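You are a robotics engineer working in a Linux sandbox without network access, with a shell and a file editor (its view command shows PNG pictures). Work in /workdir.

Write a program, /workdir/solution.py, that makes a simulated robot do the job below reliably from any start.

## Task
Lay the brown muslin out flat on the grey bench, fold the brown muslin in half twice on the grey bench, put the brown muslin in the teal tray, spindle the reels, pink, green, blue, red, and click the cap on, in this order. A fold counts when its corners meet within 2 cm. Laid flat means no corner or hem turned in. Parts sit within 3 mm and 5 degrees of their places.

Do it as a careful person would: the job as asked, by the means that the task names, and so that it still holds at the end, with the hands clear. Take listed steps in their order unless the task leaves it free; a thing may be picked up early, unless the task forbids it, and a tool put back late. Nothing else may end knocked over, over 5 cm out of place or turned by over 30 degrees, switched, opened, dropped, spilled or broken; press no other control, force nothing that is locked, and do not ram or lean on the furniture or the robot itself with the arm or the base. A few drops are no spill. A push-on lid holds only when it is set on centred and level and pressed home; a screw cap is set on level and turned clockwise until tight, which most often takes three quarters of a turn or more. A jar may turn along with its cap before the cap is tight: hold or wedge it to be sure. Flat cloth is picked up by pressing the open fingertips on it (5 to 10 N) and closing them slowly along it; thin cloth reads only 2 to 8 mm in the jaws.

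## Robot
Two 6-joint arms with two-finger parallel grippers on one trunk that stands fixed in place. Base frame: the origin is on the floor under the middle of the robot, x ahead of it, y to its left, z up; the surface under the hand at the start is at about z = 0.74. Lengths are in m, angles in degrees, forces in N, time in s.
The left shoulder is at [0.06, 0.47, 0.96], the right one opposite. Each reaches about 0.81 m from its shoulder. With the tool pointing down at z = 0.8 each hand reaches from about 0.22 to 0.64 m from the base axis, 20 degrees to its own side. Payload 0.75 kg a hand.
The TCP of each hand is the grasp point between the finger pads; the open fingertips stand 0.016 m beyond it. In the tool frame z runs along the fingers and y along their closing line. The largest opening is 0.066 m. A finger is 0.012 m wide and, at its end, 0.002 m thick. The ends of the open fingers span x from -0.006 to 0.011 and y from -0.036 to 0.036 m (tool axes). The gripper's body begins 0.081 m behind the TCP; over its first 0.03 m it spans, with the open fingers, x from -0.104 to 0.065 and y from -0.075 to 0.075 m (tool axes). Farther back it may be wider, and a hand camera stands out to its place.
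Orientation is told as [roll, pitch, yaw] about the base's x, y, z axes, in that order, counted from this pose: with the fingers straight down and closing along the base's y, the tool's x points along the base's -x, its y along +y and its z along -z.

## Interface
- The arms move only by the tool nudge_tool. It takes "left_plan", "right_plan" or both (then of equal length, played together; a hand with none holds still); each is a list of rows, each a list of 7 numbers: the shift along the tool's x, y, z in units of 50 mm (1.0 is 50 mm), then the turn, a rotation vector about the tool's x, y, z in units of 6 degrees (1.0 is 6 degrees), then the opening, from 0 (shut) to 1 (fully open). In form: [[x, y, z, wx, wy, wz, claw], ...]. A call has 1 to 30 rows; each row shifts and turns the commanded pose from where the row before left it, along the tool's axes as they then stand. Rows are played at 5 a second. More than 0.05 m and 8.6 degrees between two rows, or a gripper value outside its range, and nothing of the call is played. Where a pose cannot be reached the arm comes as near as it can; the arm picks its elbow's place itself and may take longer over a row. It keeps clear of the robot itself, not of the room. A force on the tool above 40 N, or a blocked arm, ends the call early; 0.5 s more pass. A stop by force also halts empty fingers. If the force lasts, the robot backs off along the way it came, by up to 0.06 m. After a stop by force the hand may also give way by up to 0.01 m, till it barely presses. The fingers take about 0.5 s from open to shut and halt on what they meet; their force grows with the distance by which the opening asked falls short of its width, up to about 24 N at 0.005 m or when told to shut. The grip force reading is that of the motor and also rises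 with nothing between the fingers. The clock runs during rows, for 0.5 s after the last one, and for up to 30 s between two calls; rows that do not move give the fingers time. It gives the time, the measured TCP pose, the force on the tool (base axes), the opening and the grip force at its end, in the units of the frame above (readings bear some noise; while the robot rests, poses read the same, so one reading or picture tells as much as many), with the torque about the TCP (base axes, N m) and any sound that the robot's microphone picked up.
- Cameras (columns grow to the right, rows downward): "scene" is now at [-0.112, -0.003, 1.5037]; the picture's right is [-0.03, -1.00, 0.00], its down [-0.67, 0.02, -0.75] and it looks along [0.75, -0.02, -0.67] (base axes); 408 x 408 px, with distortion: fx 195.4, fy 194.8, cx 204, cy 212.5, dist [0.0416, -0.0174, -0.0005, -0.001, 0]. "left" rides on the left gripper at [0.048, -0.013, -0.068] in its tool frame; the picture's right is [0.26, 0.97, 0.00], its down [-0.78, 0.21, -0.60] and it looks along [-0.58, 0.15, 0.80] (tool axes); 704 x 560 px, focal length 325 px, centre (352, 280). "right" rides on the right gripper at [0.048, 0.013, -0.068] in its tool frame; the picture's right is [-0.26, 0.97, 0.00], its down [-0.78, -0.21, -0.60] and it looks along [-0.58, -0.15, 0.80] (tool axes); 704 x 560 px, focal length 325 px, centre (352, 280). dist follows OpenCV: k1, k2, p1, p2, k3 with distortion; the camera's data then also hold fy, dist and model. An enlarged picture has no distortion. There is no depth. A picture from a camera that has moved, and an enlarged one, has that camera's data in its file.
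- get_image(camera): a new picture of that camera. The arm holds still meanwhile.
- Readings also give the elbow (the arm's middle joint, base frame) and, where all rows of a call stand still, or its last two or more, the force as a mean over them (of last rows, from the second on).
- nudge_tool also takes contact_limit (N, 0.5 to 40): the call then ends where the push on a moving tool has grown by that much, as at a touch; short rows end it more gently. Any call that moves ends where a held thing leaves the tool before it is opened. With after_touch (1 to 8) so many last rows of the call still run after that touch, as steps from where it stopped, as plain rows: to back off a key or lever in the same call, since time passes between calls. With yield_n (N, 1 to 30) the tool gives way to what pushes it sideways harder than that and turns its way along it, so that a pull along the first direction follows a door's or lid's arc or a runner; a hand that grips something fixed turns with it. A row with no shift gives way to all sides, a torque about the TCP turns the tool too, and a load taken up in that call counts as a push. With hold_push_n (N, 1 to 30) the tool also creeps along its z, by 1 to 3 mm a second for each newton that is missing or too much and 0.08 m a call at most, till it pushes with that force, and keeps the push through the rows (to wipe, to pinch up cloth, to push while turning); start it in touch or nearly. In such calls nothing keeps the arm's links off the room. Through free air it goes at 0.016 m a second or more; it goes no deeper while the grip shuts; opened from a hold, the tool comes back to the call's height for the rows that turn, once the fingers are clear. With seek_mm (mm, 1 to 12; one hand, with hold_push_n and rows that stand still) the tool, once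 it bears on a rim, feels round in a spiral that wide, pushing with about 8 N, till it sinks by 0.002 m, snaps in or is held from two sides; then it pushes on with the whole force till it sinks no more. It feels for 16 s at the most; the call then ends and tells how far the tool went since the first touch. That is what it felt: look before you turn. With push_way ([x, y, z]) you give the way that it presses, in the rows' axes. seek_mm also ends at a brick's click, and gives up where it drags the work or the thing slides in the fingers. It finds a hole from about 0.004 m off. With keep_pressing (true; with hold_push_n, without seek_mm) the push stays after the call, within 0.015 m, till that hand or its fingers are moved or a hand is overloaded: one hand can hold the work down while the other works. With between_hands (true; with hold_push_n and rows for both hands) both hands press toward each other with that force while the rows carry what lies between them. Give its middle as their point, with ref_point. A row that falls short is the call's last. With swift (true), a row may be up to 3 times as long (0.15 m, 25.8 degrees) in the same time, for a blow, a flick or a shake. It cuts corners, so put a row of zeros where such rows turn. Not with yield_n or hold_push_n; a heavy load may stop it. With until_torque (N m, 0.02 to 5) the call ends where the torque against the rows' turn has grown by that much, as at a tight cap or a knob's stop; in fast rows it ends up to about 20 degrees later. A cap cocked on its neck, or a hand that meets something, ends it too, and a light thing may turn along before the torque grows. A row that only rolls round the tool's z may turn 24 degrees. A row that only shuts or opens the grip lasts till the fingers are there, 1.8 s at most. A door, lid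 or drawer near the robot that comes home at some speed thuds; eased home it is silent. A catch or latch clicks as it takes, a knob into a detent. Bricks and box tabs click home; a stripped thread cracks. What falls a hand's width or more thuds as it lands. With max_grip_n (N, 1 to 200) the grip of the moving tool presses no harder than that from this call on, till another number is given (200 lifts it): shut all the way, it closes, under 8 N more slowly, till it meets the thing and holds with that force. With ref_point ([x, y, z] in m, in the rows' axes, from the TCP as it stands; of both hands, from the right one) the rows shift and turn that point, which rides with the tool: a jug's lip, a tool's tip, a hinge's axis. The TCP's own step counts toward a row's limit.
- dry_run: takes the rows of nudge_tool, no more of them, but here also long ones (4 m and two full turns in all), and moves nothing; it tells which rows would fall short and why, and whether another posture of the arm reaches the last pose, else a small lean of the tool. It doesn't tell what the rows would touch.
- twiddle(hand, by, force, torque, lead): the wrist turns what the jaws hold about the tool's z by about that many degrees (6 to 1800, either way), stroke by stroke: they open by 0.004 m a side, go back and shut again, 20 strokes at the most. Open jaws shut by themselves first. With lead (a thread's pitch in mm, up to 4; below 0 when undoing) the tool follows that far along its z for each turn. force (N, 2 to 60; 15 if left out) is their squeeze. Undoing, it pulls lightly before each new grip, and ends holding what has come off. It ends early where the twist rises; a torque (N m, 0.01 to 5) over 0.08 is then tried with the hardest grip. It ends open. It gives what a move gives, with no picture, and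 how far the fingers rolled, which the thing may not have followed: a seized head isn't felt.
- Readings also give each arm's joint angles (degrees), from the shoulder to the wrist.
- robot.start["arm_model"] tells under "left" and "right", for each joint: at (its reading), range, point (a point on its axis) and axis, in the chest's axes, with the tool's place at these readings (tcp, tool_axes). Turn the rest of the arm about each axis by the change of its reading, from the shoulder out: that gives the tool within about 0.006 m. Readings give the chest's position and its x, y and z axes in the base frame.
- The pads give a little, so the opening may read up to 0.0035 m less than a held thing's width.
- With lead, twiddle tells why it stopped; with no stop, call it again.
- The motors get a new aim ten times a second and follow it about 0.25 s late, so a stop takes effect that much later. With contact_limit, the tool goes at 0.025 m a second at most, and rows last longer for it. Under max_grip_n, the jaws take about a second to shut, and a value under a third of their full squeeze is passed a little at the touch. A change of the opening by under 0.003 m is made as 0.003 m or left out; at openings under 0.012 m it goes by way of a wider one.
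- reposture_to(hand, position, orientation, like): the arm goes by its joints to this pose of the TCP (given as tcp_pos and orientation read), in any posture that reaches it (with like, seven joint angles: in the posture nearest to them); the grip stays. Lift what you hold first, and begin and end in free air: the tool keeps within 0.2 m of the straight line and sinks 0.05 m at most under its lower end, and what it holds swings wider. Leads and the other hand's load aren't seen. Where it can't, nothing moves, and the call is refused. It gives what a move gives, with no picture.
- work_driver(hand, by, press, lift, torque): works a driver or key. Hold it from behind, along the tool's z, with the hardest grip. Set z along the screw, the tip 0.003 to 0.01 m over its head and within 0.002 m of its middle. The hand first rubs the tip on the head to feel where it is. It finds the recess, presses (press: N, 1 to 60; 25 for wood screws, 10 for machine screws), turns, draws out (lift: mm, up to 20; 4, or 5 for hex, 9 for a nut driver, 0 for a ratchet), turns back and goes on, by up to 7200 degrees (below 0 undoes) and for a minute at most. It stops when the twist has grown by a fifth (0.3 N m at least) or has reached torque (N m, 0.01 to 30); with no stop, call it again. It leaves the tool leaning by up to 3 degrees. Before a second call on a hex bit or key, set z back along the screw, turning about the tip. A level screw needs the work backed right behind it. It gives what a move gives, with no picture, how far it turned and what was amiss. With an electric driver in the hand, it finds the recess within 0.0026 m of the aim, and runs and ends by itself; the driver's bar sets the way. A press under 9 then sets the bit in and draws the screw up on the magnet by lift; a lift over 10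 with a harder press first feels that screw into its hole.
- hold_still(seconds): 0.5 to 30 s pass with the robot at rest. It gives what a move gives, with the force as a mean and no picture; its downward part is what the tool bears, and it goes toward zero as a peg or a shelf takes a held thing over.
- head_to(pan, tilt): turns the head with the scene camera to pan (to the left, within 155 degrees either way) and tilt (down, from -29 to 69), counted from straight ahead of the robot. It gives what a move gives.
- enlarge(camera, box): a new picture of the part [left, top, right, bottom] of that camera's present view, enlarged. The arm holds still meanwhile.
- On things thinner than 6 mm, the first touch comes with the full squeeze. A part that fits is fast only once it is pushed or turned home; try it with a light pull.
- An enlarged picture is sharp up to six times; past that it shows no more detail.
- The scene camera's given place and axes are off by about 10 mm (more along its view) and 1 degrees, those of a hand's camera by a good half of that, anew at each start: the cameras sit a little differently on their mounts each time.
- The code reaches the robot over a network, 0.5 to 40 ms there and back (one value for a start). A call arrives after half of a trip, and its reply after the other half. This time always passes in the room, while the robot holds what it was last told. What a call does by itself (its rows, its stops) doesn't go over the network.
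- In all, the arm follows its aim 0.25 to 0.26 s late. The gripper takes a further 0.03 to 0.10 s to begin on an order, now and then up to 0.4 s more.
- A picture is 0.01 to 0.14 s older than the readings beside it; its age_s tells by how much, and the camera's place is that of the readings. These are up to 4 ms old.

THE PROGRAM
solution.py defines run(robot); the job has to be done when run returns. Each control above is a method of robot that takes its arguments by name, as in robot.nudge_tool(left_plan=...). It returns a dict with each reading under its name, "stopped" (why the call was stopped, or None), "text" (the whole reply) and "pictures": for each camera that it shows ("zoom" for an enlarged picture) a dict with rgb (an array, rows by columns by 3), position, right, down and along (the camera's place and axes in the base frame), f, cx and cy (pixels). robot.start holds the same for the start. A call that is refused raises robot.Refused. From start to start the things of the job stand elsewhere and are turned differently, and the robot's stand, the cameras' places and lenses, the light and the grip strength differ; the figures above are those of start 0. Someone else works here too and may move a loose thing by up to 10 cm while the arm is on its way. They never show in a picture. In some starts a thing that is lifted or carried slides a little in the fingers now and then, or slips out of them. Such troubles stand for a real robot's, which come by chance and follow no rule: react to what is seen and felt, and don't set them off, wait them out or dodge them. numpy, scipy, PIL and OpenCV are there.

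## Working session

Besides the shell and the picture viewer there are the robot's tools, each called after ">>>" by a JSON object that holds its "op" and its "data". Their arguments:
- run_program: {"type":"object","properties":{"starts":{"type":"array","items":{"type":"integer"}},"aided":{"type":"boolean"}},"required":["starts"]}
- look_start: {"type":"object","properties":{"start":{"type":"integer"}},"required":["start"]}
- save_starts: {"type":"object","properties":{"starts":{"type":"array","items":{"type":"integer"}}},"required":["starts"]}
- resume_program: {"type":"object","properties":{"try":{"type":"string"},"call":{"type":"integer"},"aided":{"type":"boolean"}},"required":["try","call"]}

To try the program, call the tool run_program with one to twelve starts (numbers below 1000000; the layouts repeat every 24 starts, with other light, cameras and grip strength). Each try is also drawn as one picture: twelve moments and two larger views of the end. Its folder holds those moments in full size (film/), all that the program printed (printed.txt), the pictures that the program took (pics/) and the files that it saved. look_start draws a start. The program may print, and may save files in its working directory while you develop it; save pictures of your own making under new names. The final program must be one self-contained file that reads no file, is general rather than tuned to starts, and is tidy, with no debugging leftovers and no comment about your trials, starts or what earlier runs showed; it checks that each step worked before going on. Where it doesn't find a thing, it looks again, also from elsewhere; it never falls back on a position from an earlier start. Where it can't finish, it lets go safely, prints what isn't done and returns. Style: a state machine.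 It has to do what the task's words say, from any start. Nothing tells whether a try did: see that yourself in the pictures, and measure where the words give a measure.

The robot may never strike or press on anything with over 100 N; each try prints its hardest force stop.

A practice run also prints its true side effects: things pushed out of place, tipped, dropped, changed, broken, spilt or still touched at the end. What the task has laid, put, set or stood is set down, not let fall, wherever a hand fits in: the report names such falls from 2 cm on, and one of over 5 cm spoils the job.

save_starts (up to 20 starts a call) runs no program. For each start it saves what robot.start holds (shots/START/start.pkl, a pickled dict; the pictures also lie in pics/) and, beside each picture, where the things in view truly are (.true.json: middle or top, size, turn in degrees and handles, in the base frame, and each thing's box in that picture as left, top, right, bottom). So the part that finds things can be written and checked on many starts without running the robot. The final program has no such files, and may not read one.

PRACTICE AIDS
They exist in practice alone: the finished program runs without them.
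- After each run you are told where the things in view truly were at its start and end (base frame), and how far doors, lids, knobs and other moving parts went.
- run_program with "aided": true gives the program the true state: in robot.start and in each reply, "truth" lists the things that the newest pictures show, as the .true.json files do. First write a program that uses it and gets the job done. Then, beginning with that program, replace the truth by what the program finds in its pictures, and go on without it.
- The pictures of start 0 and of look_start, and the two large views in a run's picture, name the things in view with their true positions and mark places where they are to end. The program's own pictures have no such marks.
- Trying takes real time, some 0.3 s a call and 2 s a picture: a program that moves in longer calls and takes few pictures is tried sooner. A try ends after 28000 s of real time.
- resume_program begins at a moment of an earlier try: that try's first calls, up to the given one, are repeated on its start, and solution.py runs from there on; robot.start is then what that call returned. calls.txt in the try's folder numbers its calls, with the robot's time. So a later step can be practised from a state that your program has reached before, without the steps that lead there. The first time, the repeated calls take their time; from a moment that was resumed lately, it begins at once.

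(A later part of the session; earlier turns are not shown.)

```bash
cd /workdir; cat src/a_geometry.py src/b_rig.py
```

```text
"""Lay the muslin flat, fold it twice, put it in the tray, spindle the four reels and click the cap on."""
import contextlib
import copy
import itertools
from collections import namedtuple

import cv2
import numpy as np
from scipy.optimize import least_squares
from scipy.spatial.transform import Rotation

cv2.setNumThreads(1)

# ---------------------------------------------------------------- the robot and the things of the job

HANDS = ("left", "right")
OTHER = {"left": "right", "right": "left"}
SIDE = {"left": 1.0, "right": -1.0}
UP = np.array([0.0, 0.0, 1.0])
FINGERS_DOWN = np.diag([-1.0, 1.0, -1.0])
FULL_OPENING = 0.066
ELBOW_ROOM = 0.045                              # how far sideways an elbow may swing behind its shoulder
FINGERTIP = np.array([0.0034, 0.0, 0.015])      # middle of the fingers' end, tool frame
FINGERTIP_HALF_WIDTH = 0.005
# Outline edges of the finger on the tool's +y side with the jaws shut: back, tip and inner edge.
FINGER_EDGES = np.array([[[0.00812, 0.00124, 0.0164], [0.01425, 0.01506, -0.0146]],
                         [[0.00800, -0.00005, 0.0153], [-0.00160, -0.00032, 0.0147]],
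                         [[-0.00104, -0.00026, 0.0164], [-0.01607, 0.00395, -0.0246]]])

BENCH_Z = 0.74
BOARD_SIZE = np.array([0.30, 0.19])
BOARD_Z = BENCH_Z + 0.009
TRAY_SIZE, TRAY_HEIGHT, TRAY_FLOOR = 0.25, 0.03, 0.005
TRAY_WITHIN_REACH = 0.34                        # x of the tray's middle, when both hands are to reach into it
REEL_RADIUS = {"pink": 0.028, "green": 0.026, "blue": 0.024, "red": 0.022}   # in spindling order
REEL_HEIGHT, REEL_BORE = 0.022, 0.0047
CAP_RADIUS, CAP_HEIGHT, CAP_BORE = 0.011, 0.017, 0.004
SPINDLE_HEIGHT, ROD_RADIUS = 0.112, 0.004
SPINDLE_FOOT_HEIGHT, SPINDLE_FOOT_RADIUS = 0.014, 0.042
CLOTH_SIDE = 0.352


class Trouble(Exception):
    """A step did not work; the state machine decides how to go on."""


# ---------------------------------------------------------------- geometry

def norm(v):
    return float(np.linalg.norm(v))


def unit(v):
    v = np.asarray(v, float)
    return v / np.maximum(np.linalg.norm(v, axis=-1, keepdims=True), 1e-12)


def perp(v):
    """A plane vector turned a quarter turn anticlockwise."""
    v = np.asarray(v, float)
    return np.stack([-v[..., 1], v[..., 0]], -1)


def heading(v):
    return float(np.degrees(np.arctan2(v[1], v[0])))


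def toward(degrees):
    return np.array([np.cos(np.radians(degrees)), np.sin(np.radians(degrees))])


def wrap(degrees, period=360.0):
    return (degrees + period / 2) % period - period / 2


def at_height(xy, z):
    xy = np.asarray(xy, float)[..., :2]
    return np.concatenate([xy, np.broadcast_to(z, xy.shape[:-1])[..., None]], -1)


def turn(rotvec):
    return Rotation.from_rotvec(rotvec).as_matrix()


def rotvec_of(matrix):
    return Rotation.from_matrix(matrix).as_rotvec()


def angle_between(a, b):
    return float(np.degrees(np.arccos(np.clip(unit(a) @ unit(b), -1, 1))))


def turn_onto(a, b):
    """The shortest rotation that takes direction a to direction b."""
    return turn(unit(np.cross(a, b)) * np.radians(angle_between(a, b)))


def pointing(yaw, lean=0.0, lean_to=None):
    """Fingers down and turned by yaw, then leaned so that they point toward the heading lean_to."""
    axis = at_height(-perp(toward(yaw if lean_to is None else lean_to)), 0.0)
    return turn(axis * np.radians(lean)) @ turn(UP * np.radians(yaw)) @ FINGERS_DOWN


def rectangle(centre, size, yaw):
    """The four corners, anticlockwise."""
    u = toward(yaw)
    half = np.array([[1, 1], [-1, 1], [-1, -1], [1, -1]]) * np.asarray(size) / 2
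    return np.asarray(centre)[:2] + half @ np.array([u, perp(u)])


class View:
    """A pinhole picture with the camera's place in the base frame."""

    def __init__(self, picture):
        self.rgb = picture["rgb"]
        self.place = np.array(picture["position"], float)
        u, _, vt = np.linalg.svd(np.array([picture["right"], picture["down"], picture["along"]], float).T)
        self.axes = u @ vt
        self.focal = np.array([picture["f"], picture.get("fy", picture["f"])], float)
        self.centre = np.array([picture["cx"], picture["cy"]], float) - 0.5
        self.size = np.array(self.rgb.shape[1::-1])
        self.grey = None        # the colour of the bench to this camera

    def moved(self, place, axes):
        view = copy.copy(self)
        view.place, view.axes = place, axes
        return view

    def depth(self, points):
        return (np.asarray(points) - self.place) @ self.axes[:, 2]

    def project(self, points):
        local = (np.asarray(points, float) - self.place) @ self.axes
        return local[..., :2] / np.maximum(local[..., 2:], 1e-3) * self.focal + self.centre

    def sees(self, points, margin=2):
        uv = self.project(points)
        return (self.depth(points) > 0.02) & np.all((uv >= margin) & (uv <= self.size - 1 - margin), -1)

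    def ray(self, uv):
        return unit(at_height((np.asarray(uv, float) - self.centre) / self.focal, 1.0) @ self.axes.T)

    def on_plane(self, uv, point, normal):
        ray = self.ray(uv)
        return self.place + ray * ((np.asarray(point) - self.place) @ normal / (ray @ normal))[..., None]

    def on_level(self, uv, z):
        return self.on_plane(uv, UP * z, UP)


def triangulate(views, pixels):
    """The point nearest to the rays through the pixels, and its largest distance from them."""
    across = [np.eye(3) - np.outer(v.ray(uv), v.ray(uv)) for v, uv in zip(views, pixels)]
    point = np.linalg.solve(sum(across), sum(a @ v.place for a, v in zip(across, views)))
    return point, max(norm(a @ (point - v.place)) for a, v in zip(across, views))


class Arm:
    """Reach of one arm, and the difference between its read and its true pose.

    errors holds six joint offsets, the shift and tilt of the arm's base, and the shift and turn
    of the hand camera on its mount."""

    ERROR_SPREAD = np.r_[np.radians([1.2, 0.5, 0.5, 4.0, 2.0, 2.5]), [0.005] * 3, np.radians([0.3] * 2),
                         [0.007] * 3, np.radians([0.6] * 3)]
    JOINT_STIFFNESS = np.array([43.0, 200.0, 170.0, 10.0, 37.0, 10.0])      # N m per radian

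    def __init__(self, hand, start):
        model = start["arm_model"][hand]
        points = np.array(model["point"]) + start["chest position"]
        self.shoulder = points[1]
        self.upper, self.fore = norm(points[3] - points[1]), norm(points[5] - points[3])
        self.hand = norm(np.array(model["tcp"]) + start["chest position"] - points[5])
        upper_lean = angle_between(points[3] - points[1], UP) * np.sign(
            (points[3] - points[1])[:2] @ (points[5] - points[1])[:2])
        self.upper_limit = upper_lean + model["range"][1][1] - model["at"][1]
        place, axes = read_pose(start, hand)
        camera = View(start["pictures"][hand])
        self.mount = axes.T @ (camera.place - place), axes.T @ camera.axes
        self.errors = np.zeros(len(self.ERROR_SPREAD))

    def joints(self, place, axes):
        """Points and axes of the six joints for a pose, and how far it stays inside the arm's limits (degrees)."""
        wrist = place - self.hand * axes[:, 2]
        span = wrist - self.shoulder
        out = at_height(unit(span[:2]), 0.0)
        length = np.clip(norm(span), 0.05, self.upper + self.fore - 1e-6)
        bend = np.arccos(np.clip((self.upper ** 2 + length ** 2 - self.fore ** 2) / (2 * self.upper * length), -1, 1))
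        lean = np.arctan2(norm(span[:2]), span[2]) - bend
        elbow = self.shoulder + self.upper * (np.sin(lean) * out + np.cos(lean) * UP)
        fore, pitch = unit(wrist - elbow), np.cross(UP, out)
        wrist_axis = unit(np.cross(fore, axes[:, 2]))
        wrist_bend = angle_between(fore, axes[:, 2])
        spare = min(np.degrees(bend) - 9, self.upper_limit - np.degrees(lean) - 2, wrist_bend - 10, 122 - wrist_bend,
                    100 - angle_between(pitch, wrist_axis), 168 - angle_between(wrist_axis, axes[:, 1]),
                    np.degrees(lean) + 20, 200 * (ELBOW_ROOM - abs(elbow[1] - self.shoulder[1]) * (lean < 0)))
        return (np.array([self.shoulder, self.shoulder, elbow, wrist, wrist, wrist]),
                np.array([UP, pitch, pitch, fore, wrist_axis, axes[:, 2]]), spare)

    def error_motion(self, points, axes, errors):
        """Rotation and shift from read to true, for one or many postures."""
        rotation, shift = turn([errors[9], errors[10], 0.0]), errors[6:9]
        shift = shift + self.shoulder - rotation @ self.shoulder
        for k in range(6):
            joint, point = turn(axes[..., k, :] * errors[k]), points[..., k, :, None]
            shift = shift + (rotation @ (point - joint @ point))[..., 0]
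            rotation = rotation @ joint
        return rotation, shift

    def true_pose(self, place, axes):
        rotation, shift = self.error_motion(*self.joints(place, axes)[:2], self.errors)
        return rotation @ place + shift, rotation @ axes

    def pose_to_read(self, place, axes):
        read = place, axes
        for _ in range(3):
            rotation, shift = self.error_motion(*self.joints(*read)[:2], self.errors)
            read = rotation.T @ (place - shift), rotation.T @ axes
        return read

    def camera_mount(self, errors=None):
        errors = self.errors if errors is None else errors
        return self.mount[0] + errors[11:14], self.mount[1] @ turn(errors[14:17])

    def spare(self, place, axes):
        return self.joints(*self.pose_to_read(place, axes))[2]

    def pressing_pose(self, place, axes, force):
        """Where to send the soft arm so that it stays at this pose and bears on what it touches with that force."""
        points, ways, _ = self.joints(place, axes)
        return self.turned((place, axes), np.cross(ways, place + axes @ FINGERTIP - points) @ force / self.JOINT_STIFFNESS)

    def dead_band(self, place):
        """How far friction lets each joint trail its command; at the shoulder it grows with the load."""
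        return np.radians([0.12, 0.25 + 1.1 * norm((place - self.shoulder)[:2]), 0.41, 0.23, 0.25, 0.13])

    def turned(self, pose, turns):
        """The pose after small turns of the joints."""
        points, ways, _ = self.joints(*pose)
        return pose[0] + turns @ np.cross(ways, pose[0] - points), turn(turns @ ways) @ pose[1]

    def turns_between(self, pose, other):
        """The turns of the joints that lead from one pose to another nearby."""
        points, ways, _ = self.joints(*pose)
        return np.linalg.lstsq(np.c_[np.cross(ways, pose[0] - points), ways].T,
                               np.r_[other[0] - pose[0], rotvec_of(other[1] @ pose[1].T)], rcond=1e-3)[0]

    def heading_to(self, place):
        return heading(np.asarray(place)[:2] - self.shoulder[:2])

    def reaches(self, tip, axes):
        place = tip - axes @ FINGERTIP
        return self.joints(place, axes)[2] > -8 and self.spare(place, axes) > 0

    def leaned_to_reach(self, tip, axes, most=90):
        """These axes, leaned from or toward the shoulder just far enough for the fingertips to reach tip, or None."""
        pivot = at_height(-perp(toward(self.heading_to(tip))), 0.0)
        sense = 1 if norm((tip - self.shoulder)[:2]) > 0.3 else -1
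        for lean in sense * np.arange(0, most + 1, 3):
            leaned = turn(pivot * np.radians(lean)) @ axes
            if self.reaches(tip, leaned):
                return leaned
        return None

    def level_grip(self, tip, yaw, least=0.0):
        """The most upright axes of that yaw that put both fingertips level at tip, or None."""
        if abs(wrap(yaw - self.heading_to(tip))) <= 125:
            for lean in np.arange(least, 40, 3):
                if all(self.reaches(tip + UP * rise, pointing(yaw, lean)) for rise in (-0.015, 0.02)):
                    return pointing(yaw, lean)
        return None


def tip_pose(tip, axes):
    return np.asarray(tip, float) - axes @ FINGERTIP, axes


def lean_of(axes):
    return angle_between(axes[:, 2], -UP)


def yaw_of(axes):
    return heading(-perp(axes[:2, 1]))


def hand_points(hand, opening):
    """Points on the fingers, and on the body and camera of a hand, in its tool frame."""
    back = np.arange(0.0, 0.09, 0.008)
    fingers = [np.c_[x + slope * back, side * (opening / 2 + 0.002 + thick * back), 0.015 - back]
               for x, slope in ((-0.002, -0.37), (0.003, 0.0), (0.008, 0.2)) for side in (1, -1) for thick in (0.0, 0.45)]
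    body = np.stack(np.meshgrid(np.linspace(-0.104, 0.065, 12), np.linspace(-0.075, 0.075, 11), [-0.081, -0.11, -0.14]), -1)
    lens = np.array([[0.26 * SIDE[hand], 0.97, 0.0], [-0.78, 0.21 * SIDE[hand], -0.6], [-0.58, 0.15 * SIDE[hand], 0.8]])
    cube = np.stack(np.meshgrid([-0.022, 0, 0.022], [-0.022, 0, 0.022], [0.0, -0.03]), -1).reshape(-1, 3) @ lens
    return np.concatenate(fingers), np.r_[body.reshape(-1, 3), cube + [0.048, -0.013 * SIDE[hand], -0.068]]


def clearance(hand, pose, opening, posts):
    """The least distance from a hand to the posts (x, y, radius, top), and from its body to the bench."""
    fingers, body = (pose[0] + points @ pose[1].T for points in hand_points(hand, opening))
    points, least = np.r_[fingers, body], body[:, 2].min() - BENCH_Z
    for x, y, radius, top in posts:
        aside, above = np.hypot(points[:, 0] - x, points[:, 1] - y) - radius, points[:, 2] - top
        least = min(least, np.min(np.hypot(np.maximum(aside, 0), np.maximum(above, 0)) + np.minimum(np.maximum(aside, above), 0)))
    return least


def hands_apart(poses):
    """The least distance between the bodies of both hands at these poses."""
    left, right = (poses[h][0] + hand_points(h, 0.0)[1] * [1.0, 1.2, 1.0] @ poses[h][1].T for h in HANDS)
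    return np.linalg.norm(left[:, None] - right, axis=-1).min()


def read_pose(reading, hand):
    axes = Rotation.from_euler("xyz", reading[hand + "_orientation"], degrees=True).as_matrix() @ FINGERS_DOWN
    return np.array(reading[hand + "_tcp_pos"], float), axes


# ---------------------------------------------------------------- moving and looking

class Rig:
    """The robot, spoken to in true base-frame poses."""

    def __init__(self, robot):
        self.robot = robot
        self.reading = dict(robot.start)
        self.arms = {h: Arm(h, robot.start) for h in HANDS}
        self.aim = {h: read_pose(self.reading, h) for h in HANDS}
        self.lead = {h: np.zeros(6) for h in HANDS}
        self.jaws = {h: self.opening(h) for h in HANDS}
        self.scene_error = np.zeros(6)
        self.scene = None
        self.grey = {}

    def call(self, control, **arguments):
        try:
            reply = getattr(self.robot, control)(**arguments)
        except self.robot.Refused as refusal:
            self.aim = {h: read_pose(self.reading, h) for h in HANDS}
            raise Trouble(f"{control} was refused: {refusal}") from refusal
        self.reading.update(reply)
        return reply

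    def pose(self, hand):
        return self.arms[hand].true_pose(*read_pose(self.reading, hand))

    def tip(self, hand):
        place, axes = self.pose(hand)
        return place + axes @ FINGERTIP

    def opening(self, hand):
        return self.reading[hand + "_opening"]

    def force(self, hand):
        return np.array(self.reading[hand + "_contact_force"], float)

    def aimed_pose(self, hand):
        return self.arms[hand].true_pose(*self.aim[hand])

    def rows_along(self, hand, path):
        """Rows for a path, with every joint's command leading by its dead band in the way that it turns."""
        arm, rows = self.arms[hand], []
        sent = arm.turned(self.aim[hand], self.lead[hand])
        for place, axes, opening in path:
            last, aim = self.aim[hand], arm.pose_to_read(place, axes)
            room = 1 - max(norm(aim[0] - last[0]) / 0.05, norm(rotvec_of(last[1].T @ aim[1])) / 0.15)
            band = arm.dead_band(place)
            swing = np.clip(8 * arm.turns_between(last, aim), -2.5 * room * band, 2.5 * room * band)
            self.aim[hand], self.jaws[hand] = aim, opening
            self.lead[hand] = np.clip(self.lead[hand] + swing, -band, band)
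            (place, axes), sent = sent, arm.turned(aim, self.lead[hand])
            rows.append([float(x) for x in (*(axes.T @ (sent[0] - place) / 0.05), *(np.degrees(rotvec_of(axes.T @ sent[1])) / 6),
                                            np.clip(opening / FULL_OPENING, 0, 1))])
        return rows

    def anchor(self, hand):
        """Count the next rows from where the hand has got to, so that what it fell short by is made up for."""
        arm, here = self.arms[hand], read_pose(self.reading, hand)
        band = arm.dead_band(here[0])
        self.lead[hand] = np.clip(self.lead[hand] + arm.turns_between(here, self.aim[hand]), -band, band)
        self.aim[hand] = here

    def play(self, paths, pressing=False, **options):
        """Play equally long lists of (place, axes, opening); tells why the motion was stopped, if it was."""
        plans = {hand + "_plan": self.rows_along(hand, path) for hand, path in paths.items()}
        stopped = None
        for first in range(0, len(next(iter(plans.values()))), 30):
            stopped = self.call("nudge_tool", **{key: plan[first:first + 30] for key, plan in plans.items()}, **options)["stopped"]
            if stopped:
                break
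        if stopped or not pressing:
            for hand in paths:
                self.anchor(hand)
        return stopped

    def follow(self, routes, step=0.035, opening=None, **options):
        """Move each hand through its list of (place, axes) waypoints, the hands in step with each other."""
        routes = {h: [self.aimed_pose(h)] + list(route) for h, route in routes.items()}
        legs = [max(max(norm(r[i + 1][0] - r[i][0]) / step, norm(rotvec_of(r[i][1].T @ r[i + 1][1])) / 0.1, 0.05)
                    for r in routes.values()) for i in range(len(next(iter(routes.values()))) - 1)]
        count = int(np.ceil(sum(legs)))
        pace = np.r_[0.5, np.ones(count - 1), 0.5] if count > 1 else np.ones(1)
        progress = np.interp(np.cumsum(pace) / pace.sum() * sum(legs), np.r_[0, np.cumsum(legs)], range(len(legs) + 1))
        paths = {}
        for hand, route in routes.items():
            width = (opening or {}).get(hand, self.jaws[hand])
            paths[hand] = []
            for t in progress:
                i = min(int(t), len(legs) - 1)
                (p0, a0), (p1, a1) = route[i], route[i + 1]
                place, axes = p0 + (t - i) * (p1 - p0), a0 @ turn((t - i) * rotvec_of(a0.T @ a1))
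                paths[hand].append((place, axes, width))
        return self.play(paths, **options)

    def move(self, goals, within=None, **options):
        """Move each hand straight to its (place, axes)."""
        return self.follow({h: [goal] for h, goal in goals.items()}, **options) or self.correct(goals, within)

    def correct(self, goals, within):
        """Make up for what is left of a motion, until the fingertips are within that distance of their goals."""
        for _ in range(4 if within else 0):
            off = {h: [(p, a)] for h, (p, a) in goals.items() if norm(self.tip(h) - p - a @ FINGERTIP) > within}
            stopped = self.follow(off) if off else None
            if stopped or not off:
                return stopped
        return None

    def set_jaws(self, openings, rows=1, **options):
        """Open or shut the jaws in so many rows, while the hands stand still."""
        plans = {hand + "_plan": [[0.0] * 6 + [float(np.clip(w / FULL_OPENING, 0, 1))]
                                  for w in np.linspace(self.jaws[hand], width, rows + 1)[1:]]
                 for hand, width in openings.items()}
        self.jaws.update(openings)
        return self.call("nudge_tool", **plans, **options)["stopped"]

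    def placed(self, camera, picture):
        """The picture as a View from where its camera truly is."""
        view = View(picture)
        view.grey = self.grey.get(camera)
        if camera == "scene":
            return view.moved(view.place + self.scene_error[:3], turn(self.scene_error[3:]) @ view.axes)
        place, axes = self.pose(camera)
        offset, mount = self.arms[camera].camera_mount()
        return view.moved(place + axes @ offset, axes @ mount)

    def look(self, hand):
        return self.placed(hand, self.call("get_image", camera=hand)["pictures"][hand])

    def enlarge(self, camera, whole, points, margin=0.0):
        """An enlarged picture of the part of the whole view that holds the points."""
        uv = whole.project(points).reshape(-1, 2)
        pad = margin * whole.focal[0] / float(np.min(whole.depth(points)))
        half = np.clip(np.max((np.ptp(uv, axis=0) / 2 + pad) / whole.size), 1 / 12, 0.5) * whole.size
        middle = np.clip((uv.min(0) + uv.max(0)) / 2, half, whole.size - half)
        box = [float(x) for x in np.r_[middle - half, middle + half]]
        return self.placed(camera, self.call("enlarge", camera=camera, box=box)["pictures"]["zoom"])

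    def scene_view(self, points, margin=0.0):
        return self.enlarge("scene", self.scene, points, margin)
```

```bash
cd /workdir; cat src/c_vision.py src/f_parts.py
```

```text
# ---------------------------------------------------------------- seeing

# Hue range (degrees), saturation range and least brightness, relative to the grey of the bench.
COLOURS = {"pink": (-28, -1, 0.17, 0.45, 0.55), "red": (-4, 14, 0.46, 0.85, 0.3), "green": (72, 125, 0.15, 0.6, 0.3),
           "blue": (204, 232, 0.19, 0.6, 0.3), "teal": (165, 203, 0.13, 0.75, 0.15), "brown": (19, 42, 0.27, 0.85, 0.1),
           "wood": (19, 42, 0.27, 0.85, 0.25), "board": (-60, 24, 0.035, 0.17, 0.5)}


def sample(image, uv):
    """Bilinear values of the image at the pixels."""
    uv = np.asarray(uv, np.float32)
    flat = uv.reshape(len(uv), -1, 2)
    values = cv2.remap(image, flat[..., 0], flat[..., 1], cv2.INTER_LINEAR, borderMode=cv2.BORDER_REPLICATE)
    return values.reshape(uv.shape[:-1] + image.shape[2:])


def bench_grey(view):
    """The colour that the grey bench has in this picture."""
    grid = np.stack(np.meshgrid(np.arange(0.3, 0.9, 0.01), np.arange(-0.6, 0.5, 0.01)), -1).reshape(-1, 2)
    points = at_height(grid, BENCH_Z)
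    colours = sample(view.rgb, view.project(points[view.sees(points)])[:, None])[:, 0].astype(float)
    low, high = np.percentile(colours.min(1), [55, 90])
    return np.median(colours[(colours.min(1) >= low) & (colours.min(1) <= high)], 0)


def hsv_of(rgb, grey):
    return cv2.cvtColor(cv2.GaussianBlur(rgb.astype(np.float32), (0, 0), 0.7) / np.float32(grey), cv2.COLOR_RGB2HSV)


def colour_mask(hsv, name):
    low, high, pale, rich, dark = COLOURS[name]
    return (((hsv[..., 0] - low) % 360 <= high - low) & (hsv[..., 1] >= pale) & (hsv[..., 1] <= rich)
            & (hsv[..., 2] >= dark)).astype(np.uint8)


def disc(radius):
    return cv2.getStructuringElement(cv2.MORPH_ELLIPSE, (2 * radius + 1,) * 2)


def opened(mask, radius):
    return cv2.morphologyEx(mask, cv2.MORPH_OPEN, disc(radius))


def closed(mask, radius):
    return cv2.morphologyEx(mask, cv2.MORPH_CLOSE, disc(radius))


def blobs(mask, least=1):
    """The connected parts of a mask as (mask, area, centre), largest first."""
    count, labels, stats, centres = cv2.connectedComponentsWithStats(mask)
    order = sorted(range(1, count), key=lambda k: -stats[k, cv2.CC_STAT_AREA])[:12]
    return [((labels == k).astype(np.uint8), stats[k, cv2.CC_STAT_AREA], centres[k])
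            for k in order if stats[k, cv2.CC_STAT_AREA] >= least]


def outline(mask):
    return max(cv2.findContours(mask, cv2.RETR_EXTERNAL, cv2.CHAIN_APPROX_NONE)[0], key=len)[:, 0]


def filled(mask, contour):
    return cv2.fillPoly(np.zeros_like(mask), [np.round(contour).astype(np.int32)], 1)


def find_edges(view, points, tangents, reach, hidden=None, image=None, falling=None):
    """Look across the projected model edges for the nearest strong step in colour.

    Where falling is set, only a step down toward the tangent's right (seen from above) counts.
    Gives the pixels found, the unit normals there, and which of the points found one."""
    image = np.log(view.rgb.astype(np.float32) + 15) if image is None else image[..., None]
    uv = view.project(points)
    along = unit(view.project(points + 0.001 * tangents) - uv)
    normal = perp(along)
    steps = np.arange(-reach - 1, reach + 1.01, 0.5)
    line = uv[:, None] + steps[None, :, None] * normal[:, None]
    profile = sum(sample(image, line + k * along[:, None]) for k in range(-2, 3)) / 5
    profile = (profile[:, :-2] + 2 * profile[:, 1:-1] + profile[:, 2:]) / 4
    change = profile[:, 2:] - profile[:, :-2]
    strength = np.linalg.norm(change, axis=-1)
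    steps = steps[2:-2]
    peaks = np.zeros_like(strength, bool)
    peaks[:, 1:-1] = (strength[:, 1:-1] >= strength[:, :-2]) & (strength[:, 1:-1] > strength[:, 2:])
    if falling is not None:
        peaks &= (change.sum(-1) < 0) | ~falling[:, None]
    best = np.clip(np.argmax(peaks * np.sqrt(strength) * np.exp(-0.7 * (steps / reach) ** 2), 1), 1, len(steps) - 2)
    before, peak, after = (strength[np.arange(len(uv)), best + k] for k in (-1, 0, 1))
    shift = steps[best] + 0.5 * np.clip((before - after) / np.minimum(2 * (before - 2 * peak + after), -1e-9), -1, 1)
    pixels = uv + shift[:, None] * normal
    found = view.sees(points, 4) & (peak > 0.035) & peaks.any(1)
    if hidden is not None:
        found &= sample(hidden, pixels[:, None] + [[-3], [0], [3]] * normal[:, None]).max(1) == 0
    return pixels, normal, found


def faces(view, points, tangents):
    """Whether the camera stands on the outer side of these edges, which run anticlockwise."""
    return np.sum((points - view.place)[:, :2] * perp(tangents[:, :2]), 1) > 0


def tealness(view):
    levels = np.log(view.rgb.astype(np.float32) + 15)
    return 2 * (levels[..., 1] + levels[..., 2]) - 4 * levels[..., 0]


def polygon_edges(corners, z, count, inset=0.012):
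    """Points along the sides of a level polygon, and the sides' directions there."""
    points, tangents = [], []
    for a, b in zip(corners, np.roll(corners, -1, 0)):
        way = unit(b - a)
        points.append(np.linspace(a + inset * way, b - inset * way, count))
        tangents.append(np.tile(way, (count, 1)))
    return at_height(np.concatenate(points), z), at_height(np.concatenate(tangents), 0.0)


def circle_edges(centre, normal, radius, count):
    angles = np.linspace(0, 2 * np.pi, count, endpoint=False)
    spokes = at_height(np.stack([np.cos(angles), np.sin(angles)], -1), 0.0) @ turn_onto(UP, normal).T
    return centre + radius * spokes, np.cross(normal, spokes)


class Chart:
    """A level grid laid over a part of the bench: columns run along x, rows along y."""

    def __init__(self, low, high, cell):
        self.low, self.cell = np.asarray(low, float), cell
        self.shape = tuple(np.ceil((np.asarray(high) - self.low) / cell).astype(int)[::-1] + 1)

    def to_bench(self, cells):
        return self.low + np.asarray(cells, float) * self.cell

    def to_cells(self, xy):
        return (np.asarray(xy, float)[..., :2] - self.low) / self.cell

    def points(self, z):
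        return at_height(self.to_bench(np.stack(np.meshgrid(*map(np.arange, self.shape[::-1])), -1)), z)

    def draw(self, view, image, z):
        """The image of that view as seen from straight above, true at the height z."""
        points = self.points(z)
        top = sample(image, view.project(points))
        top[~view.sees(points, 0)] = 0
        return top


def best_rectangle(chart, score, size, yaws, allowed=True):
    """Middle and yaw of the rectangle of that size that gathers the most score inside and the least around it."""
    best, half = (-np.inf, None), int(np.ceil((norm(size) / 2 + 0.03) / chart.cell))
    for yaw in yaws:
        inside, around = (cv2.fillPoly(np.zeros((2 * half + 1,) * 2, np.float32), [np.round(
            rectangle((half, half), (size + grow) / chart.cell, yaw)).astype(np.int32)], 1) for grow in (0, 0.03))
        fit = np.where(allowed, cv2.filter2D(np.float32(score), -1, 2 * inside - around, borderType=0), -np.inf)
        if fit.max() > best[0]:
            best = fit.max(), np.r_[chart.to_bench(np.unravel_index(fit.argmax(), fit.shape)[::-1]), yaw]
    return best[1]


def guess_tray(view):
    """Middle and yaw of the tray, roughly."""
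    chart = Chart((0.15, -0.2), (0.9, 0.8), 0.004)
    hsv = chart.draw(view, hsv_of(view.rgb, bench_grey(view)), BENCH_Z + TRAY_HEIGHT)
    teal = colour_mask(hsv, "teal")
    if teal.sum() * chart.cell ** 2 < 0.15 * TRAY_SIZE ** 2:
        raise Trouble("the tray is not in sight")
    grey = (hsv[..., 2] > 0.6) & (hsv[..., 1] < 0.1)
    return best_rectangle(chart, teal - 1.0 * grey, np.full(2, TRAY_SIZE), np.arange(-45, 45, 2.0))


def tray_edges(tray):
    return polygon_edges(rectangle(tray[:2], np.full(2, TRAY_SIZE), tray[2]), BENCH_Z + TRAY_HEIGHT, 10, 0.025)


def find_tray(view):
    """Middle and yaw of the tray, by the rims of the walls whose inside shows."""
    tray, image = guess_tray(view), tealness(view)
    for reach in (8, 4, 2):
        points, tangents = tray_edges(tray)
        inner = ~faces(view, points, tangents)
        uv, across, found = find_edges(view, points, tangents, reach, None, image, inner)
        spread, start = np.array([0.01, 0.01, 3.0]), tray
        tray = least_squares(lambda x: np.r_[np.sum((view.project(tray_edges(x)[0]) - uv) * across, 1)[found & inner],
                                             (x - start) / spread], start, x_scale=spread, loss="soft_l1").x
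    return np.r_[tray[:2], wrap(tray[2], 90)]


def find_reel_hole(view, hsv, name, near=None, within=None):
    """The pixel of the hole in the top of the reel of that colour, or None."""
    for mask, area, centre in blobs(closed(opened(colour_mask(hsv, name), 1), 1), 30):
        spot = view.on_level(centre, BOARD_Z + REEL_HEIGHT) if near is None else near
        if view.ray(centre)[2] > -0.1 and near is None:
            continue
        radius = REEL_RADIUS[name] * view.focal[0] / view.depth(spot)
        if not 0.3 < area / (np.pi * radius ** 2) < 2.6 or (near is None and not on_bench(spot)):
            continue
        if near is not None and norm(view.project(near) - centre) > within * radius / REEL_RADIUS[name]:
            continue
        body = cv2.erode(filled(mask, outline(mask)), disc(1))
        face = np.percentile(hsv[..., 2][mask > 0], 70)
        for hole, size, middle in blobs(body & (hsv[..., 2] < 0.55 * face), 3):
            ring = (cv2.dilate(hole, disc(max(3, int(radius / 5)))) > 0) & (cv2.dilate(hole, disc(2)) == 0)
            if 0.005 < size / (np.pi * radius ** 2) < 0.1 and np.mean(hsv[..., 2][ring] > 0.75 * face) > 0.9:
                rows, columns = np.nonzero(cv2.dilate(hole, disc(2)))
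                weight = np.clip(0.85 - hsv[rows, columns, 2] / face, 0, 0.35)
                return np.array([columns @ weight, rows @ weight]) / weight.sum()
    return None


def guess_reels(view):
    """Where the reels lie, roughly, by their colours."""
    hsv, places = hsv_of(view.rgb, bench_grey(view)), {}
    for name, radius in REEL_RADIUS.items():
        for _, area, centre in blobs(closed(opened(colour_mask(hsv, name), 1), 1), 12):
            spot = view.on_level(centre, BOARD_Z + REEL_HEIGHT / 2)
            if on_bench(spot) and 0.3 < area / (np.pi * (radius * view.focal[0] / view.depth(spot)) ** 2) < 2.6:
                places.setdefault(name, spot)
    return places


def on_bench(point):
    """Whether a point lies on the part of the bench where the things of the job can be."""
    return 0.18 < point[0] < 0.85 and -0.65 < point[1] < 0.65


def guess_spindle(view, board):
    """Where the spindle stands, roughly: its foot is the dark disc on the board."""
    chart = Chart(board[:2] - 0.22, board[:2] + 0.22, 0.002)
    hsv = chart.draw(view, hsv_of(view.rgb, bench_grey(view)), BOARD_Z + 0.008)
    on_board = filled(np.zeros(chart.shape, np.uint8), chart.to_cells(rectangle(board[:2], BOARD_SIZE, board[2])))
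    dark = ((hsv[..., 2] < 0.5) & (hsv[..., 1] < 0.25)).astype(np.float32) * on_board
    foot = disc(round(SPINDLE_FOOT_RADIUS / chart.cell)).astype(np.float32)
    fit = cv2.filter2D(dark, -1, foot / foot.sum(), borderType=0)
    if fit.max() < 0.3:
        raise Trouble("the spindle is not in sight")
    return chart.to_bench(np.unravel_index(fit.argmax(), fit.shape)[::-1])


def fit_line(points):
    """A point on the line through the points, and its direction from the first toward the last."""
    way = np.linalg.svd(points - points.mean(0), full_matrices=False)[2][0]
    return points.mean(0), way * np.sign(way @ (points[-1] - points[0]))


def meeting_point(first, second):
    (a, u), (b, v) = first, second
    return a + u * ((b - a) @ perp(v)) / (u @ perp(v) + 1e-9)


Tip = namedtuple("Tip", "index point inward angle crooked blunt corner")


class Sheet:
    """The outline of the muslin on the bench, as one picture shows it."""

    STEP = 0.002

    def __init__(self, view, chart, near, least, floor=0.0):
        self.view, self.chart = view, chart
        hsv = chart.draw(view, hsv_of(view.rgb, view.grey), BENCH_Z + floor + 0.002)
        parts = blobs(closed(opened(colour_mask(hsv, "brown"), 1), 2), least / chart.cell ** 2)
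        parts = [part for part in parts if np.median(hsv[..., 1][part[0] > 0]) < 0.64]
        if not parts:
            raise Trouble("the muslin is not in sight")
        mask = min(parts, key=lambda part: norm(chart.to_bench(part[2]) - near[:2]) / np.sqrt(part[1]))[0]
        self.mask = filled(mask, outline(mask))
        self.share = self.mask.sum() * (chart.cell / CLOTH_SIDE) ** 2
        self.middle = chart.to_bench(np.argwhere(self.mask).mean(0)[::-1])
        self.depth = cv2.distanceTransform(np.pad(self.mask, 1), cv2.DIST_L2, 5) * chart.cell
        edge = chart.to_bench(outline(self.mask)[::-1])
        edge = sum(np.roll(edge, k, 0) for k in (-1, 0, 1)) / 3
        run = np.r_[0, np.cumsum(np.linalg.norm(np.diff(edge, axis=0), axis=1))]
        self.edge = np.stack([np.interp(np.arange(0, run[-1], self.STEP), run, edge[:, k]) for k in (0, 1)], -1)

    def inside(self, points):
        """How far inside the outline the points lie; 0 outside."""
        return sample(self.depth, self.chart.to_cells(points).reshape(len(points), -1, 2) + 1).reshape(points.shape[:-1])

    def arc(self, first, last):
        """The outline between two of its points, anticlockwise."""
        return self.edge[np.arange(first, first + (last - first) % len(self.edge) + 1) % len(self.edge)]

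    def beside(self, index, run):
        """The point of the outline that far anticlockwise from one of its points."""
        return self.edge[(index + round(run / self.STEP)) % len(self.edge)]

    def tip_at(self, index, span=0.05):
        """The shape of the outline round one of its points; blunt is how far it falls short of a sharp corner."""
        count = round(span / self.STEP)
        sides = self.arc(index + count // 5, index + count), self.arc(index - count, index - count // 5)[::-1]
        lines = [fit_line(side) for side in sides]
        corner = meeting_point(*lines)
        crooked = max(np.abs((side - point) @ perp(way)).max() for side, (point, way) in zip(sides, lines))
        inward = unit(perp(lines[0][1] - lines[1][1]))
        return Tip(index, self.edge[index], inward, (heading(lines[1][1]) - heading(lines[0][1])) % 360, crooked,
                   np.linalg.norm(self.edge - corner, axis=1).min() * (self.inside(corner[None])[0] == 0), corner)

    def tip_toward(self, degrees, span=0.05):
        return self.tip_at(int(np.argmax(self.edge @ toward(degrees))), span)

    def tips(self, span=0.04):
        """The places where the outline juts out."""
        count = round(span / self.STEP)
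        ahead, behind = (unit(np.roll(self.edge, k, 0) - self.edge) for k in (-count, count))
        angles = np.degrees(np.arctan2(np.sum(perp(ahead) * behind, 1), np.sum(ahead * behind, 1))) % 360
        sharpest = np.min([np.roll(angles, k) for k in range(-count // 2, count // 2 + 1)], 0)
        return [self.tip_at(i, 1.25 * span) for i in np.nonzero((angles < 145) & (angles <= sharpest))[0]]

    def corners(self, span=0.05):
        """The near right, far right, far left and near left corner of a roughly rectangular outline."""
        yaw = wrap(cv2.minAreaRect(np.float32(self.edge))[2], 90)
        return [self.tip_toward(yaw + way, span) for way in (-135, -45, 45, 135)]

    def edge_shift(self, point, inward, least, most):
        """How far an edge lies from that point, judged by its parts from least to most to both sides of it."""
        aside, depth = np.abs((self.edge - point) @ perp(inward)), (self.edge - point) @ inward
        near = (aside >= least) & (aside < most) & (np.abs(depth) < 0.025)
        if near.sum() * self.STEP < most - least:
            raise Trouble("the muslin's edge is not where it was seen")
        return np.percentile(depth[near], 70) * inward

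    def pinch_spot(self, target, yaw, opening, margin=0.005):
        """The spot nearest to the target where both open fingertips stand on the cloth, or None."""
        spots = target + np.stack(np.meshgrid(*[np.arange(-0.08, 0.08, 0.002)] * 2), -1).reshape(-1, 2)
        pads = [a * FINGERTIP_HALF_WIDTH * toward(yaw) + b * (opening / 2 + 0.001) * perp(toward(yaw))
                for a in (1, -1) for b in (1, 0, -1)]
        spots = spots[np.min([self.inside(spots + pad) for pad in pads], 0) >= margin]
        return spots[np.argmin(np.linalg.norm(spots - target, axis=1))] if len(spots) else None

    def straddle_spot(self, tip, yaw, opening, bite):
        """The spot where the open fingertips stand on the bench with a tip between them, or None.

        bite is how far a square corner would stick out beyond the fingers."""
        inward = toward(yaw) * np.sign(toward(yaw) @ tip.inward)
        along, across = np.arange(-0.012, 0.05, 0.001), np.arange(-0.042, 0.042, 0.001)
        cloth = self.inside(tip.point + along[:, None, None] * inward + across[:, None] * perp(inward)) > self.chart.cell / 2
        row = int(np.searchsorted(np.cumsum(cloth.sum(1)) * 1e-6, bite ** 2))
        if not 12 < row < 46:
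            return None
        taken, band = across[cloth[row]], across[cloth[row - 6:row + 7].any(0)]
        spare = (opening - np.ptp(band)) / 2 - 0.003
        if spare < 0:
            return None
        middle = (band[0] + band[-1]) / 2
        return tip.point + along[row] * inward + np.clip(taken.mean(), middle - spare / 2, middle + spare / 2) * perp(inward)


def corner_doubt(tip):
    """Near 0 for a tip that looks like a square corner lying flat."""
    return min(abs(tip.angle - 90) / 25, 2.0) + min(tip.crooked / 0.004, 1.5) + min(tip.blunt / 0.008, 1.5)


def is_square(tip):
    return abs(tip.angle - 90) < 17 and tip.crooked < 0.004 and tip.blunt < 0.008


# ---------------------------------------------------------------- seeing the round parts

# A part that is round about its axis. Its outline and the sharp circles on its ends are given as (height, radius).
Part = namedtuple("Part", "colour radius height rims circles")
Lie = namedtuple("Lie", "centre axis")


def reel(colour, radius, half=REEL_HEIGHT / 2):
    rims = (-half, radius), (half, radius)
    return Part(colour, radius, REEL_HEIGHT, rims, rims + ((-half, REEL_BORE), (half, REEL_BORE)))


PARTS = {colour: reel(colour, radius) for colour, radius in REEL_RADIUS.items()}
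PARTS["cap"] = Part("wood", CAP_RADIUS, CAP_HEIGHT, ((-0.0085, CAP_RADIUS), (0.0045, CAP_RADIUS), (0.0074, 0.0098), (0.0085, 0.007)),
                    ((-0.0085, CAP_RADIUS), (-0.0085, CAP_BORE)))
ROD_END = Part("wood", ROD_RADIUS, 0.002, ((-0.0012, ROD_RADIUS), (0.0, 0.003)), ((1e-6, 0.003),))
# How far a fit may stray from its first guess, as shifts and turns: on the bench, in the jaws (tool axes), and upright.
LOOSE = np.r_[0.02, 0.02, 0.01, np.radians([15, 15, 15])]
GRIPPED = np.r_[0.01, 0.001, 0.01, np.radians([1, 10, 1])]
UPRIGHT = np.r_[0.01, 0.01, 0.003, np.radians([0.1, 0.1, 0.1])]


def circles_of(lie, circles, count):
    points, tangents = zip(*(circle_edges(lie.centre + height * lie.axis, lie.axis, radius, count) for height, radius in circles))
    return np.concatenate(points), np.concatenate(tangents)


def silhouette(view, part, lie, count=48):
    """Points of the part along its outline in that view, and the outline's directions there."""
    points = circles_of(lie, part.rims, 48)[0]
    hull = cv2.convexHull(np.float32(view.project(points)), clockwise=True, returnPoints=False)[:, 0]
    points = points[np.r_[hull, hull[0]]]
    run = np.r_[0, np.cumsum(np.linalg.norm(np.diff(view.project(points), axis=0), axis=1))]
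    before, here, after = (np.stack([np.interp((np.arange(count) + shift) % count, run / run[-1] * count, points[:, k])
                                     for k in range(3)], -1) for shift in (-0.3, 0.0, 0.3))
    return here, unit(after - before)


def facing(view, lie, height):
    """How squarely the camera faces the end of a part at that height; below 0 it faces the other end."""
    return np.sign(height) * lie.axis @ unit(view.place - lie.centre - height * lie.axis)


def part_mask(view, part):
    return closed(opened(colour_mask(hsv_of(view.rgb, view.grey), part.colour), 1), 2)


def guess_part(view, part, near, hidden=0):
    """The patches that have the part's colour and size as (pixel, rough place), the likeliest first."""
    mask = part_mask(view, part) & (hidden == 0)
    for contour in cv2.findContours(mask, cv2.RETR_EXTERNAL, cv2.CHAIN_APPROX_SIMPLE)[0]:
        cv2.fillPoly(mask, [contour], 1)
    finds = []
    for _, area, centre in blobs(opened(mask, int(np.clip(0.45 * part.radius * view.focal[0] / view.depth(near), 1, 9))), 20):
        spot = view.on_level(centre, BOARD_Z + part.height / 2 - 0.002)
        if view.ray(centre)[2] < -0.3 and on_bench(spot):
            share = area / cv2.contourArea(np.float32(view.project(silhouette(view, part, Lie(spot, UP))[0])))
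            if 0.45 < share < 1.7:
                finds.append((abs(np.log(share)) + 3 * norm(spot - near), centre, spot))
    return [find[1:] for find in sorted(finds, key=lambda find: find[0])]


def fit_part(views, part, guess, spread, axes=np.eye(3), reaches=(0.008, 0.004, 0.002)):
    """How the part lies, by its edges in the views, and what share of them agree in the view where fewest do."""
    masks = [cv2.GaussianBlur(np.float32(part_mask(view, part)), (0, 0), 1.0) for view in views]

    def moved(points, x):
        return guess.centre + axes @ x[:3] + (points - guess.centre) @ turn(axes @ x[3:]).T

    x, lie = np.zeros(6), guess
    for reach in (*reaches, None, None):
        seen = []
        for view, mask in zip(views, masks):
            points, tangents = silhouette(view, part, lie)
            if reach:
                pixels = max(reach * view.focal[0] / view.depth(lie.centre), 3)
                uv, across, found = find_edges(view, points, tangents, pixels, None, mask, np.ones(len(points), bool))
            else:
                circles = [circle for circle in part.circles if facing(view, lie, circle[0]) > 0.3]
                if circles:
                    points, tangents = (np.concatenate(pair) for pair in zip((points, tangents), circles_of(lie, circles, 24)))
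                uv, across, found = find_edges(view, points, tangents, 3)
            seen.append((view, guess.centre + (points - lie.centre) @ turn(axes @ x[3:]), uv, across, found))

        def misses(x):
            return [np.sum((view.project(moved(points, x)) - uv) * across, 1)[found] for view, points, uv, across, found in seen]

        scale = 0.6 + 400 * (reach or 0.0)
        x = least_squares(lambda x: np.r_[np.arcsinh(np.concatenate(misses(x)) / scale), x / spread], x, x_scale=spread,
                          max_nfev=10).x
        lie = Lie(guess.centre + axes @ x[:3], turn(axes @ x[3:]) @ guess.axis)
    return lie, min(np.sum(np.abs(miss) < 1.3) / len(found) for miss, (*_, found) in zip(misses(x), seen))


def overlap(views, part, lie):
    """How well the part's outline matches the patch of its colour, from 0 to 1."""
    shares = []
    for view in views:
        mask, edge = part_mask(view, part), view.project(silhouette(view, part, lie)[0])
        inside, around = (filled(mask, edge.mean(0) + grow * (edge - edge.mean(0))) for grow in (1.0, 1.4))
        shares.append(np.sum(inside & mask) / max(np.sum(inside | (mask & around)), 1))
    return np.mean(shares)


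def shows_hole(view, part, lie):
    """Whether the end of the part that faces the camera has a hole in it."""
    height = part.height / 2 * np.sign(facing(view, lie, 1e-6))
    grey = np.float32(view.rgb).mean(2)
    middle, ring = (sample(grey, view.project(circles_of(lie, [(height, r) for r in radii], 16)[0])[:, None])
                    for radii in ((0.0008, 0.0018), (0.006,)))
    return np.median(middle) < 0.72 * np.median(ring)


def find_lie(views, part, centre):
    """How a part lies whose middle is about there, on an end or on its side, and how well it looks like that part."""
    level = [at_height(toward(yaw), 0.0) for yaw in range(0, 360, 30)]
    ways = [UP] + [unit(UP + 0.25 * way) for way in level[::3]]
    ways += level if part.colour == "wood" else sorted(level[:6], key=lambda way: -overlap(views, part, Lie(centre, way)))[:2]
    fits = [fit_part(views, part, Lie(centre, way), LOOSE) for way in ways]
    lie, agreement, match = max(((*fit, overlap(views, part, fit[0])) for fit in fits), key=lambda fit: fit[1] + 3 * fit[2])
    log('   lie', f3(lie.centre, 4), f3(lie.axis, 2), f3(agreement, 2), f3(match, 2))  #D
    return lie, agreement * (match > 0.7)


def guess_tip(views, near, within):
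    """The end of the rod, as the small bright disc that both views show at the same spot; None if there is none."""
    chart, scores = Chart(near[:2] - within, near[:2] + within, 0.0005), []
    for view in views:
        hsv = chart.draw(view, hsv_of(view.rgb, view.grey), near[2])
        inner, outer = (cv2.filter2D(hsv[..., 2] * colour_mask(hsv, "wood"), -1, disc(r) / disc(r).sum()) for r in (7, 14))
        scores.append(inner - outer)
    score = np.min(scores, 0)
    log('   tip score', f3(score.max(), 2))  #D
    return at_height(chart.to_bench(np.unravel_index(score.argmax(), score.shape)[::-1]), near[2]) if score.max() > 0.2 else None
```

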